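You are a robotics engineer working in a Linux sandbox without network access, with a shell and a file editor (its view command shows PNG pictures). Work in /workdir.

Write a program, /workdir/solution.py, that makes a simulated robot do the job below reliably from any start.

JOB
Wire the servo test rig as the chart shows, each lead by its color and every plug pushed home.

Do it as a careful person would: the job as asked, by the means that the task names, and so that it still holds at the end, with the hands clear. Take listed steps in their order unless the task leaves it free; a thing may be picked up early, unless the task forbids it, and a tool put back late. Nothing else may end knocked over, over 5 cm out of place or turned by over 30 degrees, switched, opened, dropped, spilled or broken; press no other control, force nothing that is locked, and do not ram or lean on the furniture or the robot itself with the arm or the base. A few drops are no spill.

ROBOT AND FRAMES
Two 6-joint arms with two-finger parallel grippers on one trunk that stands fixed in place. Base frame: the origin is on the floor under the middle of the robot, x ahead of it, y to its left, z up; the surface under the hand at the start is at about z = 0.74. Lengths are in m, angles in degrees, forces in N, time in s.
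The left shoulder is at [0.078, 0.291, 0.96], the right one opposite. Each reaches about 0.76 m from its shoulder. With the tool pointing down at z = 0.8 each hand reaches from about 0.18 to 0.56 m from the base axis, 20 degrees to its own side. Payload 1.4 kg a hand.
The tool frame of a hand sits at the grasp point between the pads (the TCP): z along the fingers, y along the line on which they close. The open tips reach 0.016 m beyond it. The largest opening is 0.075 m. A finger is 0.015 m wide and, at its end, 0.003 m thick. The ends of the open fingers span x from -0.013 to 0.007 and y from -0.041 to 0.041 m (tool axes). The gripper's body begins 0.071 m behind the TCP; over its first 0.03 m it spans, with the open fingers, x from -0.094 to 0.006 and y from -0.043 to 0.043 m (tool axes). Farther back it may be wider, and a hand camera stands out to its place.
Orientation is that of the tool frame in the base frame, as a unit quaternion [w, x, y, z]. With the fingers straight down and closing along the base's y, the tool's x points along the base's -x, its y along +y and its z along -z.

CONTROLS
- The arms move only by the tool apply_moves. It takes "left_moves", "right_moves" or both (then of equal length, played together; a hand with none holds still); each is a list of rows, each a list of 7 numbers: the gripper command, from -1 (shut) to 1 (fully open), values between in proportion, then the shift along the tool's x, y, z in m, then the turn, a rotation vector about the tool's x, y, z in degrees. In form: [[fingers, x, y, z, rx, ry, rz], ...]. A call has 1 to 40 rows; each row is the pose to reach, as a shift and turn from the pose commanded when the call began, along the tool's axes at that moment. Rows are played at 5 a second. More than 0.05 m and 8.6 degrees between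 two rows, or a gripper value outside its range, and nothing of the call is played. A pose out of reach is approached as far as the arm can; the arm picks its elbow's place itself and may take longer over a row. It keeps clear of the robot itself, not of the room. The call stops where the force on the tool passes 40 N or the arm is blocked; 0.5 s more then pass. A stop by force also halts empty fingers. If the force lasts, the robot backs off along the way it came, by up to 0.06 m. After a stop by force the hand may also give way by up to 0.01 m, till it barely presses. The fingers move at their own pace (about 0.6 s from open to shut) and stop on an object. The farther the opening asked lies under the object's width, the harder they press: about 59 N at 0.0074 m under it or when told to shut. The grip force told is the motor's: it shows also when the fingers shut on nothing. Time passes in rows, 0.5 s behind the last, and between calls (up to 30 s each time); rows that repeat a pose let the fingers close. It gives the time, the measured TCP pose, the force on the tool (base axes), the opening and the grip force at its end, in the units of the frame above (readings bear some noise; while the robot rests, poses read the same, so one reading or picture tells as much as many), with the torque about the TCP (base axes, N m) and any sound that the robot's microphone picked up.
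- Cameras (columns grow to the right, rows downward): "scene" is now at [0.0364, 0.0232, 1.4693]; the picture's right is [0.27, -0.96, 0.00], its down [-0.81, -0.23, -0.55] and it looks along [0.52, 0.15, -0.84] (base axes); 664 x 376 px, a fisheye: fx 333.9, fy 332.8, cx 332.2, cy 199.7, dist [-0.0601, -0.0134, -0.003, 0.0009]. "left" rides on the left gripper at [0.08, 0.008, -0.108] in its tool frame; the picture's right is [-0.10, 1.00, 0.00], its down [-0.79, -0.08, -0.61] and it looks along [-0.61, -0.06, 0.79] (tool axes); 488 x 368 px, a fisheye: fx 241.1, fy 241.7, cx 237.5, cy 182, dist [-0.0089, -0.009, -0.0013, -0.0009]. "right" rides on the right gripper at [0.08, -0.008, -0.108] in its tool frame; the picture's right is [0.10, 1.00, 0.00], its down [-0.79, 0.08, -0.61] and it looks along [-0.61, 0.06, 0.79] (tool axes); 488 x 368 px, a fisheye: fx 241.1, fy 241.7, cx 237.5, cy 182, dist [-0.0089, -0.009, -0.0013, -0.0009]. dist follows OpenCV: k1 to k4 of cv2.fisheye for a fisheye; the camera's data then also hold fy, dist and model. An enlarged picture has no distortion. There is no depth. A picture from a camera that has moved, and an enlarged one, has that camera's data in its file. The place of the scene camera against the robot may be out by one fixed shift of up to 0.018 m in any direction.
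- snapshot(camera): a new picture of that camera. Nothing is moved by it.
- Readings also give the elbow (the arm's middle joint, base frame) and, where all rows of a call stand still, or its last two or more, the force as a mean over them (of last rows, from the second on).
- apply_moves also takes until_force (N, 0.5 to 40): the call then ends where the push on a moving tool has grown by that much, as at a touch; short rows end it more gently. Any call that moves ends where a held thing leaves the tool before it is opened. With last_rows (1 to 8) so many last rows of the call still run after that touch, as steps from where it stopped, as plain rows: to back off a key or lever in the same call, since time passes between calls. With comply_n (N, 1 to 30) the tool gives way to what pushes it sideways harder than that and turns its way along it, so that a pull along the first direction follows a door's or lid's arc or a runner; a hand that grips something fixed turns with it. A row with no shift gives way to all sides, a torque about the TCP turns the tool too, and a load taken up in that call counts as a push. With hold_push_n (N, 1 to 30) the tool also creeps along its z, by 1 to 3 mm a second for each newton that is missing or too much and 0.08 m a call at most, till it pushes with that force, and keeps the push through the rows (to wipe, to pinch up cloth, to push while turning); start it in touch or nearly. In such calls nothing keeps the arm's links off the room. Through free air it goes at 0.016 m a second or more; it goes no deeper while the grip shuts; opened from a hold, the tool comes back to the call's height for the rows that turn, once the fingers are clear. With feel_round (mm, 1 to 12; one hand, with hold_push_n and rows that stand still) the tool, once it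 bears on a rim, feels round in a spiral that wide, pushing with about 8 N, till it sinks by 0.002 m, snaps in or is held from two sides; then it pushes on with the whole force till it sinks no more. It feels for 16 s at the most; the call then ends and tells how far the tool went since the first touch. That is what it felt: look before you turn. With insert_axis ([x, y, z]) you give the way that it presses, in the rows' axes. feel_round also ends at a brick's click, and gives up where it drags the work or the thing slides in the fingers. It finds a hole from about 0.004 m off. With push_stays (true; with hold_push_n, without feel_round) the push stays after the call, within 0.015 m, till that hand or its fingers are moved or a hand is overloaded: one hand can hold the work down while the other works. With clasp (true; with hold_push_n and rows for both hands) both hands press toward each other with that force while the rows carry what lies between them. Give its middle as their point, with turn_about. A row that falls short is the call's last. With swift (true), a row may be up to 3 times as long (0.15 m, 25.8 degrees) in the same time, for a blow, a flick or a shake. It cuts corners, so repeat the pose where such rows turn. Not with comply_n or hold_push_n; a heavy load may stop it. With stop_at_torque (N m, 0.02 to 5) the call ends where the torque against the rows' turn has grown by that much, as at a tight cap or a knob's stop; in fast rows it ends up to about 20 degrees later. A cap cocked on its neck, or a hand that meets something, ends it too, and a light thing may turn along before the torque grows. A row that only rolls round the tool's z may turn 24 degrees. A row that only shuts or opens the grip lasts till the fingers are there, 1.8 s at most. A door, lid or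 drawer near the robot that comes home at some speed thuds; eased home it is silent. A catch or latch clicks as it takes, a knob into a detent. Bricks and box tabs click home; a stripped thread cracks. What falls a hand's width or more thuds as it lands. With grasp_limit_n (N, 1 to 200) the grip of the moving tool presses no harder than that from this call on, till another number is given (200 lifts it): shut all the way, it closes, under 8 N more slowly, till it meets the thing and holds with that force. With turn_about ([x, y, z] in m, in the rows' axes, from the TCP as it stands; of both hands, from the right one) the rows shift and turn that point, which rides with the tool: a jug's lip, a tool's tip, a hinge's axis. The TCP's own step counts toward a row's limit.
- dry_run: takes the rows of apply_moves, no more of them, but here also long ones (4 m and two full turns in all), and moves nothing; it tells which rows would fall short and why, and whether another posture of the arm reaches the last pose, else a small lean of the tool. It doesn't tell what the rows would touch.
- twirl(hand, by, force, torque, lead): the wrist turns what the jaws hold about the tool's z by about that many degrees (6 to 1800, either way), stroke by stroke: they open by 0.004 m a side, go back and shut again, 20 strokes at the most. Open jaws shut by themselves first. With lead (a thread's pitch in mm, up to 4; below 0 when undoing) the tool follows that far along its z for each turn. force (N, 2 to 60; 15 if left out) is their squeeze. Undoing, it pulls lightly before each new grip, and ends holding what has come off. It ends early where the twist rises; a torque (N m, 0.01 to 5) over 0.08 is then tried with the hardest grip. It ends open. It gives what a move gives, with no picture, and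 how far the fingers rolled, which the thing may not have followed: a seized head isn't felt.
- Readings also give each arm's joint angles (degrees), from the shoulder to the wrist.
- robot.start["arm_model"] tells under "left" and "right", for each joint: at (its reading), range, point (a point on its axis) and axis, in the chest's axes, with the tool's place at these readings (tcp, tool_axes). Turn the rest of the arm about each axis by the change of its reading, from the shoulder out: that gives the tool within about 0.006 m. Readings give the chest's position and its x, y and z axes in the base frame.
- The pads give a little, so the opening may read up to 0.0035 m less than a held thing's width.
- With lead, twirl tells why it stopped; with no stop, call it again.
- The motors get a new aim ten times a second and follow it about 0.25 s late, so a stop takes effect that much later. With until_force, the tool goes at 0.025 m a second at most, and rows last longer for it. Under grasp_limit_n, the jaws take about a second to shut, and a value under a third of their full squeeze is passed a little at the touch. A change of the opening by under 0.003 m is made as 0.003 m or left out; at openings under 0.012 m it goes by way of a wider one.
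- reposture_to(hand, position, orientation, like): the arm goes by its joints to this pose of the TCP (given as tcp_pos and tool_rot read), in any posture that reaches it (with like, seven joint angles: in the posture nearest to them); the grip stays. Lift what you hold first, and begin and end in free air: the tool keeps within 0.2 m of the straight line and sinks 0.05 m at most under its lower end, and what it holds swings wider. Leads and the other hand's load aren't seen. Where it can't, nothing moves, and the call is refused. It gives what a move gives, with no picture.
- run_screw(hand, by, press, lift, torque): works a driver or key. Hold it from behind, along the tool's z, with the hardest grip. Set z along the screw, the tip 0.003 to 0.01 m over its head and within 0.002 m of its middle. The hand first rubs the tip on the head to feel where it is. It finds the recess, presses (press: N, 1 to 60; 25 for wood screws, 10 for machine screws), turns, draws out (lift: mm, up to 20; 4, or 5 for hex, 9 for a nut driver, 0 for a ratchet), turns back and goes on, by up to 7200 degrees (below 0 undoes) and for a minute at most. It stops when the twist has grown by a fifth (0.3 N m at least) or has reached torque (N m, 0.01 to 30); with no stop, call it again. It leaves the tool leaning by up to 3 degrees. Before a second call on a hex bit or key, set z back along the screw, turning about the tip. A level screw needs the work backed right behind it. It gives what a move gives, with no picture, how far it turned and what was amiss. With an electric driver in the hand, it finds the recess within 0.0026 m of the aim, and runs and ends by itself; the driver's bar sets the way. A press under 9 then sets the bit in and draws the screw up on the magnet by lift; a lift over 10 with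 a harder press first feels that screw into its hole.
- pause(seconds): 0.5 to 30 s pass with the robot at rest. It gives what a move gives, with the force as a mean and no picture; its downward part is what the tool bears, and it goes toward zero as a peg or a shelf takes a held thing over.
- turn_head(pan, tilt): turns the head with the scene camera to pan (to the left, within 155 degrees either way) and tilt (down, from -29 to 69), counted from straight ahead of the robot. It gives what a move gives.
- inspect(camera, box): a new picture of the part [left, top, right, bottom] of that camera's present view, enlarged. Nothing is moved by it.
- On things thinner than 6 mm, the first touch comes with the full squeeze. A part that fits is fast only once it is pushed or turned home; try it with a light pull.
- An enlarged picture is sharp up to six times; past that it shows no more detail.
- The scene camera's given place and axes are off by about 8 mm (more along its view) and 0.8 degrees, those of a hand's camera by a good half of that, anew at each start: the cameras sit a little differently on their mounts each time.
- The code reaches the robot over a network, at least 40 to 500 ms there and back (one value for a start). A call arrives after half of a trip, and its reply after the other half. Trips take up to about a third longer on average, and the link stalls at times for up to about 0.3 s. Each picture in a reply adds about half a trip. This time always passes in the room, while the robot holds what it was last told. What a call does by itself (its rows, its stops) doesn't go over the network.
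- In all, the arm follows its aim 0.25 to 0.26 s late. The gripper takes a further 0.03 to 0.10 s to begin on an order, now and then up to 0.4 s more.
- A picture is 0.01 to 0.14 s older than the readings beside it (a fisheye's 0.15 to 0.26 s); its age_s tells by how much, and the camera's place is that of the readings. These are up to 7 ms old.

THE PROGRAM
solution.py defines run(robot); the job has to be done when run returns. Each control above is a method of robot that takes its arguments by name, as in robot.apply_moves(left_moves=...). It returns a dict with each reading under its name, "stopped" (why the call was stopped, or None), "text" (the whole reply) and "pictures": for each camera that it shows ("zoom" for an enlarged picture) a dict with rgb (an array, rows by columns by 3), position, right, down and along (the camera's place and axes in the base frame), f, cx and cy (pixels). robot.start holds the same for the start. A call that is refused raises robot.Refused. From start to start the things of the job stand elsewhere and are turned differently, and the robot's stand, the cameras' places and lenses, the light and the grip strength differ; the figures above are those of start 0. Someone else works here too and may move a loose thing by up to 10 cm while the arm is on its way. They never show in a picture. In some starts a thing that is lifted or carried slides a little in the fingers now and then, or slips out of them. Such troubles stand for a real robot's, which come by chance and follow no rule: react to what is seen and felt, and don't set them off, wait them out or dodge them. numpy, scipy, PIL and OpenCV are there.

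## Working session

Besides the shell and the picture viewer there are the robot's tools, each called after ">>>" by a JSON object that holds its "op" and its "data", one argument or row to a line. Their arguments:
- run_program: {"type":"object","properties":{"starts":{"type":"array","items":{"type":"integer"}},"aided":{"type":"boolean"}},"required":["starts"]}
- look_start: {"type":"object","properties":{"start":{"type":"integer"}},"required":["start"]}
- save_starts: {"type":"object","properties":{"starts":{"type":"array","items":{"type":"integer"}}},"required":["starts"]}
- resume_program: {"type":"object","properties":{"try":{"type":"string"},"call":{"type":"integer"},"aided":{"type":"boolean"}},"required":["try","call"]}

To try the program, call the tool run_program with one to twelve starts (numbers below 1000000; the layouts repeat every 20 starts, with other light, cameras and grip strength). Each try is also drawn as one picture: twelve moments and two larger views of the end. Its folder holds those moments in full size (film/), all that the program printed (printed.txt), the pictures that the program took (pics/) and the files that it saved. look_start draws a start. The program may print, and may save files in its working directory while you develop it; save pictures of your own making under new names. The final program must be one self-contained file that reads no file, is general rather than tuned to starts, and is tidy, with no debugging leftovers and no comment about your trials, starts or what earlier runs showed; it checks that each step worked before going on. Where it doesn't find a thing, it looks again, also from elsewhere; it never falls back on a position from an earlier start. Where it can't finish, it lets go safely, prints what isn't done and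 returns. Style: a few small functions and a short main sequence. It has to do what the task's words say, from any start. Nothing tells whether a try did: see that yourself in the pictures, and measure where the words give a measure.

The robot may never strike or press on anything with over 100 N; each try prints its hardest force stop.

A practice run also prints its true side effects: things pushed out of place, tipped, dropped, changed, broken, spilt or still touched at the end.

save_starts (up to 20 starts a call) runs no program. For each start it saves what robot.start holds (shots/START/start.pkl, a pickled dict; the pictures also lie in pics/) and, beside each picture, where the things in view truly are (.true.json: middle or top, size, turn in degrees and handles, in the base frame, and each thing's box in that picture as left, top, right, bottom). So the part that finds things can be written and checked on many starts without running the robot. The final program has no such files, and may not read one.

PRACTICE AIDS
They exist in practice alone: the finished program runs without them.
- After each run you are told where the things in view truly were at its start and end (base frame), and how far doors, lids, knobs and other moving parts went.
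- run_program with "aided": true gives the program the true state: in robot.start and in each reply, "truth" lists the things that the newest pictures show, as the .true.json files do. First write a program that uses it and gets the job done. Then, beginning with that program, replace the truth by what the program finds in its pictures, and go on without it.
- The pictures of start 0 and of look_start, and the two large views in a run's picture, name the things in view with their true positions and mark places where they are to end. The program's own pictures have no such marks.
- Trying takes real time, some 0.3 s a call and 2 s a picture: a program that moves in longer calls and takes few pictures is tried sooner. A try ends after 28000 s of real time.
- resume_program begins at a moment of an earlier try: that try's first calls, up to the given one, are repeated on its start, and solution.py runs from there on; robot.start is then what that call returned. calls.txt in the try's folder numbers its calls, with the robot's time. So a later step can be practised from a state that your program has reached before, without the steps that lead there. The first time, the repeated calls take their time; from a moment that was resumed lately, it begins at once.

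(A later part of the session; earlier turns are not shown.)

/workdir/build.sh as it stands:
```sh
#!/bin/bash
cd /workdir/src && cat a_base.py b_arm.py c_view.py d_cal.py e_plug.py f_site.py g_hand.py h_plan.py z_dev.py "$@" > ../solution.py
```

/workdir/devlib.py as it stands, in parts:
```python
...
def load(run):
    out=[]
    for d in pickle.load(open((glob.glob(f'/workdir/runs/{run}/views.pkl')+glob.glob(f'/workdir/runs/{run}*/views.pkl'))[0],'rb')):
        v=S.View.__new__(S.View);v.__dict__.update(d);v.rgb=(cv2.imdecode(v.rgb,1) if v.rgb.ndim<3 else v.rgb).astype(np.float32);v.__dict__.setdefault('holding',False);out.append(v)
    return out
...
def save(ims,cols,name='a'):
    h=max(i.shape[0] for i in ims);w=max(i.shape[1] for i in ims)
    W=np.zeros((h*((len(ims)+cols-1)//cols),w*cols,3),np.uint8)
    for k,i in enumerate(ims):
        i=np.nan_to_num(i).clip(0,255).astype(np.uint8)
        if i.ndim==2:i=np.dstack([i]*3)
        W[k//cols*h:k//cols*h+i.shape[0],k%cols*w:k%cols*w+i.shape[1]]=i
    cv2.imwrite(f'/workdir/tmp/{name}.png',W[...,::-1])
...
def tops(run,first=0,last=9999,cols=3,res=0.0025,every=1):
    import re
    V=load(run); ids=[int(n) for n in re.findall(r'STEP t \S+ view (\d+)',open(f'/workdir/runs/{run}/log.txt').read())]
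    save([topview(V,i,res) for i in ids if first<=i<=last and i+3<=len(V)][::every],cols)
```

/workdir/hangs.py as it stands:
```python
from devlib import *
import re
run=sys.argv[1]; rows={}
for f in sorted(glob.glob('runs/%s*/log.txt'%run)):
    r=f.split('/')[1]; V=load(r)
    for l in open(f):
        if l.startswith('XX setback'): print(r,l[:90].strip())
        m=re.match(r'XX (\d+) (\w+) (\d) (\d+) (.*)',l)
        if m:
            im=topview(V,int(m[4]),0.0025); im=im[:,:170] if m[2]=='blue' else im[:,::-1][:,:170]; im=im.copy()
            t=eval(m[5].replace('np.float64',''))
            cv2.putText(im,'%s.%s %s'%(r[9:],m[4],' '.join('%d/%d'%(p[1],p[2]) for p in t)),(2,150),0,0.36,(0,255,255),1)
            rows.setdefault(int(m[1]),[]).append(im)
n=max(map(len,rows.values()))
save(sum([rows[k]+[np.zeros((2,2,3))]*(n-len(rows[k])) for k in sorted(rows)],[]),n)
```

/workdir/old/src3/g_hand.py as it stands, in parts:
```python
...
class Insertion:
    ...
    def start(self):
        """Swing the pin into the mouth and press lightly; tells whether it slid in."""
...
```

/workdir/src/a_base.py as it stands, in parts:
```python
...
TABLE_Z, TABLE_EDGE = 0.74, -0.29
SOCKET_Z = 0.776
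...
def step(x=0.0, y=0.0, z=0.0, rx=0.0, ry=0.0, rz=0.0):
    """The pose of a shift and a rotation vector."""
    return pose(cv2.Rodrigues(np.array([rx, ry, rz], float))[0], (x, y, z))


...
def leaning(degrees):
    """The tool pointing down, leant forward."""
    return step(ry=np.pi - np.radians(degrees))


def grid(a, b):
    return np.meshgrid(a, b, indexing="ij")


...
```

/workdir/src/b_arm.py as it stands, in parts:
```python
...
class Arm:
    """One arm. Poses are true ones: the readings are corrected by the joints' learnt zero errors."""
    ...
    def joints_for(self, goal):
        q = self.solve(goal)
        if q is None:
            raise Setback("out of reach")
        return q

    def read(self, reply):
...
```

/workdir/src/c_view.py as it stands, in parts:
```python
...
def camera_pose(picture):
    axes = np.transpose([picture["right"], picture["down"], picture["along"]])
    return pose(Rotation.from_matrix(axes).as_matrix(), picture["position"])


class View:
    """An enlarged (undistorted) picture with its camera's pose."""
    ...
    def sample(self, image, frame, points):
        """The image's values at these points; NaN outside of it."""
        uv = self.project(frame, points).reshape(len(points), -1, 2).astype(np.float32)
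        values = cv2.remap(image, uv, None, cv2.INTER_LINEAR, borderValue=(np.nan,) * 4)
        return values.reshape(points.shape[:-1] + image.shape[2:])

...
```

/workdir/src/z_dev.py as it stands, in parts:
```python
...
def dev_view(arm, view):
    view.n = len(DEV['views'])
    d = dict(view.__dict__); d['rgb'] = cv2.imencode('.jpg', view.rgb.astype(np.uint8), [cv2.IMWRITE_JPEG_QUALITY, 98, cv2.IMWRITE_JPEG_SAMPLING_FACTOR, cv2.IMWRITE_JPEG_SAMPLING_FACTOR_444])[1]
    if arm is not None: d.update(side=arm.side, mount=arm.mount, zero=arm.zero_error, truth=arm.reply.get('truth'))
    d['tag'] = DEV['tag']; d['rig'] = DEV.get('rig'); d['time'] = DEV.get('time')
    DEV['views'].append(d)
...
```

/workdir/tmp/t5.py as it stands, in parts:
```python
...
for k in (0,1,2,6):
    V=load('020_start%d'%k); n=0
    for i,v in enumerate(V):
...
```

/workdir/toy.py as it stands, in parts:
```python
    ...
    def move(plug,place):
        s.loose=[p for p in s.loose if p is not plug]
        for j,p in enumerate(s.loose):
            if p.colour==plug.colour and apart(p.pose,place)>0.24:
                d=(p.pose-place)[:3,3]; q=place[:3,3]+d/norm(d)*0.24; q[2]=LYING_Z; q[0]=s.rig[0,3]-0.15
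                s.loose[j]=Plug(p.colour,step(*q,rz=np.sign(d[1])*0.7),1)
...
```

View /workdir/runs/024_start7/film.png

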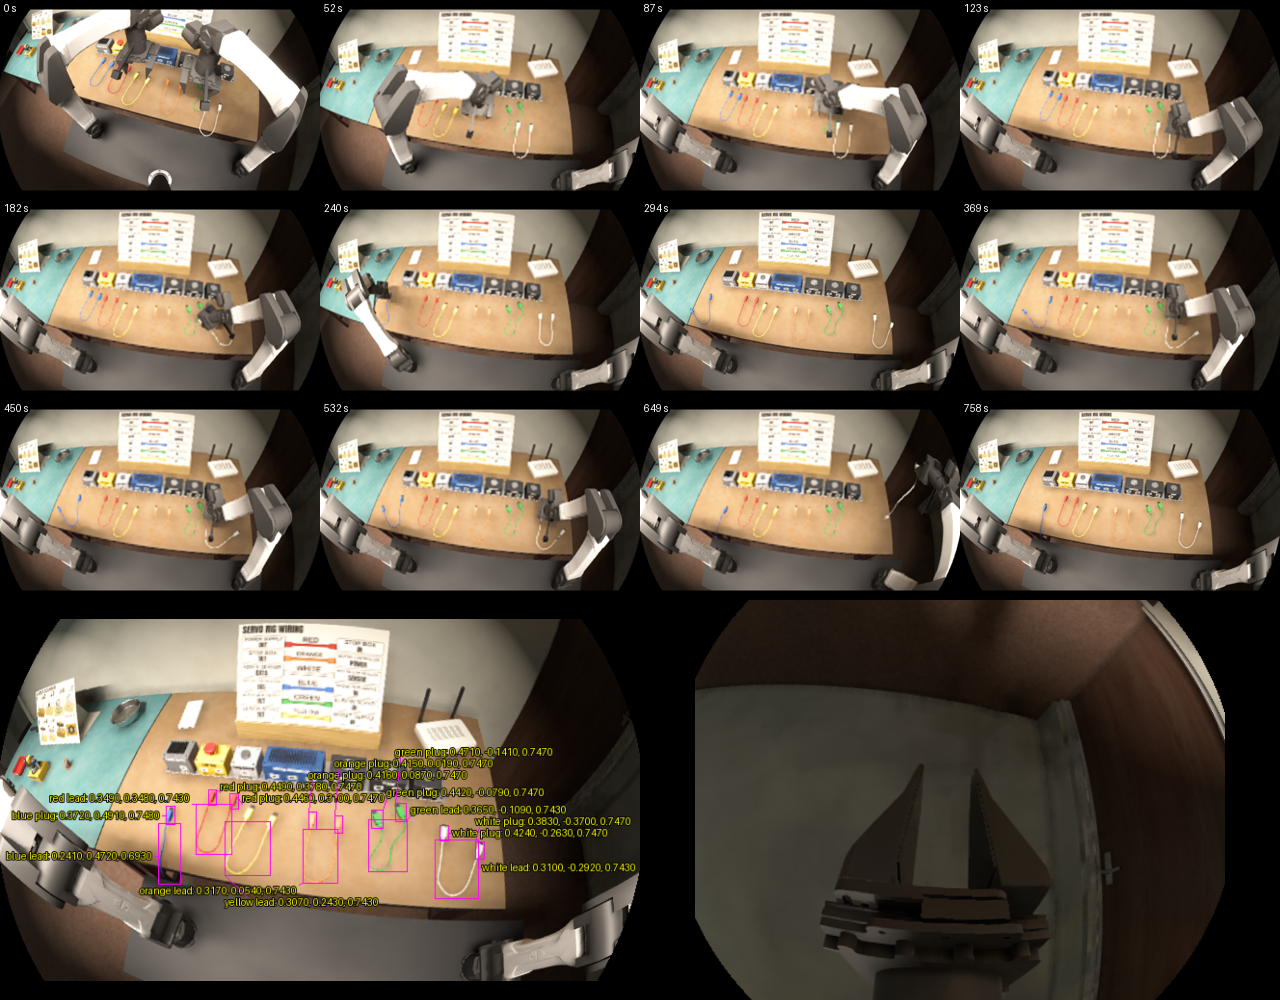

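```bash
cd /workdir && cat src/x_res.py | head -30; grep -n "pause" runs/024_start7/calls.txt | grep "1.5" | cut -c1-100; sed -n 318,326p runs/024_start7/calls.txt | cut -c1-260
```

```text
def resumed(robot, k):
    now = robot.start
    robot.start = pickle.load(open('/workdir/shots/%d/start.pkl' % k, 'rb'))
    arms = [Arm(robot, s) for s in ('left', 'right')]
    for a in arms:
        a.read(now); a.q_aim = a.q
    return arms


def st(arm, note):
    p = arm.tool[:3, 3]
    t = min([t for t in arm.reply.get('truth', []) if 'plug' in t['name']] or [dict(centre=[0,0,0], tilt=0, yaw=0)], key=lambda t: norm(p - t['centre']))
    print(note, 'tool', (p * 1000).round(1), 'lean %.1f' % np.degrees(np.arcsin(arm.tool[0, 2])), 'w', arm.width, t['centre'], t['tilt'], t['yaw'], (arm.reply['stopped'] or '')[:50], arm.heard)


def run(robot):
    L, R = resumed(robot, 1)
    arm = min((L, R), key=lambda a: a.tool[2, 3])
    arm.opening = 0; arm.heard = ''
    arm.grip(0)
    arm.look(arm.tool[:3, 3], 15); st(arm, 'start')
    t0 = arm.tool
    arm.grip(arm.width + 0.012); st(arm, 'open')
    goal = step(x=-0.007) @ t0
    extra = 0
    for k in range(6):
        want = arm.joints_for(goal)
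        arm.approach(want, arm.joints_for(step(x=-0.015, z=0.015) @ goal) - want, extra)
        extra += np.clip(0.7 * (want - arm.q), -0.01, 0.01)
241:241 506.3 s pause
327:327 681.5 s pause
318 661.6 s apply_moves
319 663.0 s apply_moves
320 664.7 s apply_moves
321 666.7 s reposture_to
322 666.9 s inspect
323 667.0 s inspect
324 667.2 s inspect
325 675.5 s snapshot
326 680.4 s apply_moves
```

```bash
cd /workdir && grep -E "snapshot" runs/024_start7/calls.txt | tr '\n' ';'; sed -n 283,312p runs/024_start7/calls.txt | tr '\n' ';'; grep learnt runs/024_start7/log.txt | tail -1
```

```text
128 294.4 s snapshot;175 384.7 s snapshot;225 477.8 s snapshot;278 580.2 s snapshot;325 675.5 s snapshot;366 757.5 s snapshot;283 592.4 s apply_moves;284 593.5 s pause;285 593.6 s inspect;286 596.6 s apply_moves;287 597.7 s pause;288 597.8 s inspect;289 599.4 s apply_moves;290 604.1 s apply_moves;291 606.2 s pause;292 613.0 s apply_moves;293 614.3 s apply_moves;294 615.6 s apply_moves;295 616.8 s apply_moves;296 618.3 s apply_moves;297 620.0 s apply_moves;298 621.3 s reposture_to;299 625.9 s apply_moves;300 627.0 s pause;301 627.1 s inspect;302 630.7 s apply_moves;303 633.1 s apply_moves;304 634.2 s pause;305 634.4 s inspect;306 637.3 s apply_moves;307 638.5 s pause;308 638.6 s inspect;309 641.5 s apply_moves;310 642.6 s pause;311 642.7 s inspect;312 644.2 s apply_moves;   learnt [516.66 157.49 776.  ] 1.3605837843978377 [-1.4 -0.6  0.3  1.5 -0.   0.5  0.9 -0.6  0.4 -1.5 -0.3 -0.9] 
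```

```bash
cd /workdir && cat > src/x_land.py <<'E'

def _run(robot):
    now = robot.start
    robot.start = pickle.load(open('/workdir/shots/7/start.pkl', 'rb'))
    arm = Arm(robot, 'left'); arm.read(now); arm.opening = 0
    arm.zero_error = np.radians([-1.4, -0.6, 0.3, 1.5, 0, 0.5])
    rig = step(0.51666, 0.15749, SOCKET_Z, rz=np.radians(1.36))
    def high(x, y, h):
        return rig @ step(x, y, TABLE_Z - SOCKET_Z + h) @ leaning(20 + 125 * h)
    arm.q_aim = arm.joints_for(high(-0.10, 0.53, 0.41))
    def shot():
        r = robot.inspect(camera='scene', box=[60, 60, 300, 300]); p = r['pictures']['zoom']
        dev_view(None, View(p, camera_pose(p), None))
        print(((inv(rig) @ arm.tool)[:3, 3] * 1000 + (0, 0, 36)).round(), [(np.round((inv(rig) @ step(*t['centre']))[:3, 3] * 1000 + (0, 0, 36)).astype(int).tolist(), round(t['yaw'] + 90), t['tilt']) for t in r.get('truth') or [] if t['name'] == 'blue plug'])
    shot()
    for s in np.linspace(0, 1, 11):
        arm.move(high(-0.10 - 0.005 * s, 0.53 - 0.2 * s, 0.38 - 0.3 * s), stride=0.02)
        shot()
E
./build.sh x_land.py
```

```text
(no output)
```

>>> {"op": "resume_program", "data": {
  "try": "024_start7",
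  "call": 291,
  "aided": true
}}

```text
start 7: the program ran to its end; ended at 622 s after 23 calls; force stops 0; side effects: rig blue lead b is still touched; picture: runs/025_start7/film.png
truly, at the start (base frame, m): red lead middle [0.349, 0.348, 0.743]; red plug middle [0.449, 0.378, 0.747], turned -93.0 degrees; red plug middle [0.446, 0.31, 0.747], turned -93.0 degrees; orange lead middle [0.317, 0.054, 0.743]; orange plug middle [0.416, 0.087, 0.747], turned -91.0 degrees; orange plug middle [0.415, 0.019, 0.747], turned -91.0 degrees; white lead middle [0.255, -0.157, 0.743]; white plug middle [0.355, -0.132, 0.747], turned -95.0 degrees; white plug middle [0.349, -0.2, 0.747], turned -95.0 degrees; blue lead middle [0.36, 0.472, 0.743]; blue plug middle [0.465, 0.487, 0.747], turned -101.0 degrees; blue plug middle [0.453, 0.42, 0.747], turned -101.0 degrees; green lead middle [0.365, -0.109, 0.743]; green plug middle [0.442, -0.079, 0.747], turned -65.0 degrees; green plug middle [0.471, -0.141, 0.747], turned -65.0 degrees; yellow lead middle [0.307, 0.243, 0.743]
truly, at the end (base frame, m): red lead middle [0.349, 0.348, 0.743]; red plug middle [0.449, 0.378, 0.747], turned -93.0 degrees; red plug middle [0.446, 0.31, 0.747], turned -93.0 degrees; orange lead middle [0.317, 0.054, 0.743]; orange plug middle [0.416, 0.087, 0.747], turned -91.0 degrees; orange plug middle [0.415, 0.019, 0.747], turned -91.0 degrees; white lead middle [0.303, -0.27, 0.743]; white plug middle [0.427, -0.242, 0.747], turned -94.0 degrees; white plug middle [0.347, -0.375, 0.747], turned -129.0 degrees; blue lead middle [0.314, 0.503, 0.765]; blue plug middle [0.371, 0.615, 0.747], turned -41.0 degrees; blue plug middle [0.423, 0.469, 0.809], turned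 -90.0 degrees; green lead middle [0.365, -0.109, 0.743]; green plug middle [0.442, -0.079, 0.747], turned -65.0 degrees; green plug middle [0.471, -0.141, 0.747], turned -65.0 degrees; yellow lead middle [0.307, 0.243, 0.743]
[-99. 529. 408.] [([-124, 503, 59], 176, 3), ([-68, 525, 400], 1, 127)]
[-100.  530.  382.] [([-127, 568, 37], 169, 11), ([-72, 525, 372], 1, 124)]
[-101.  510.  341.] [([-135, 493, 26], 144, 20), ([-74, 506, 330], 1, 120)]
[-102.  488.  311.] [([-141, 485, 25], 141, 34), ([-75, 484, 301], 1, 116)]
[-102.  467.  281.] [([-143, 477, 21], 133, 49), ([-77, 461, 271], 1, 112)]
[-102.  447.  252.] [([-146, 473, 16], 130, 64), ([-76, 440, 241], 1, 108)]
[-103.  425.  219.] [([-149, 471, 11], 131, 76), ([-78, 418, 207], 0, 104)]
[-105.  404.  191.] [([-147, 471, 9], 143, 89), ([-80, 397, 178], 1, 100)]
[-107.  384.  164.] [([-147, 471, 8], 73, 90), ([-84, 376, 151], 0, 97)]
[-104.  364.  144.] [([-147, 471, 8], 54, 90), ([-81, 356, 131], 0, 94)]
[-106.  344.  114.] [([-145, 469, 10], 55, 90), ([-84, 336, 101], 0, 90)]
[-107.  323.   83.] [([-135, 461, 7], 49, 90), ([-86, 314, 69], 0, 86)]
```

```bash
cd /workdir; cat > tmp/t.py <<'E'
from devlib import *
ims=[]
for k,yc in ((0,.22),(1,.27),(2,.28),(4,.16),(14,.25),(19,.25),(7,.2),(8,.26),(18,-.02),(13,-.15),(17,-.16),(15,-.12),(19,-.12),(2,-.26),(12,-.26),(6,-.26),(11,-.26),(1,-.27)):
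    run=('020' if k<8 else '021' if k<14 else '023')+'_start%d'%k; V=load(run)
    import re; i=int(re.search(r'STEP t \S+ view (\d+)',open(f'runs/{run}/log.txt').read())[1])
    x,y=grid(np.arange(-0.04,-0.35,-0.001),np.arange(yc+.125,yc-.125,-0.001)); pts=np.dstack([x,y,0*x+0.744-SOCKET_Z])
    import warnings; warnings.simplefilter('ignore')
    im=np.nanmean([v.sample(v.rgb,v.rig,pts) for v in V[i:i+3]],axis=0); im=np.ascontiguousarray((255*(np.nan_to_num(im)/255)**0.75).astype(np.uint8)); cv2.putText(im,str(k),(3,14),0,0.5,(0,255,255),1); ims.append(im)
save(ims,6)
E
./py tmp/t.py
```

```text
(no output)
```

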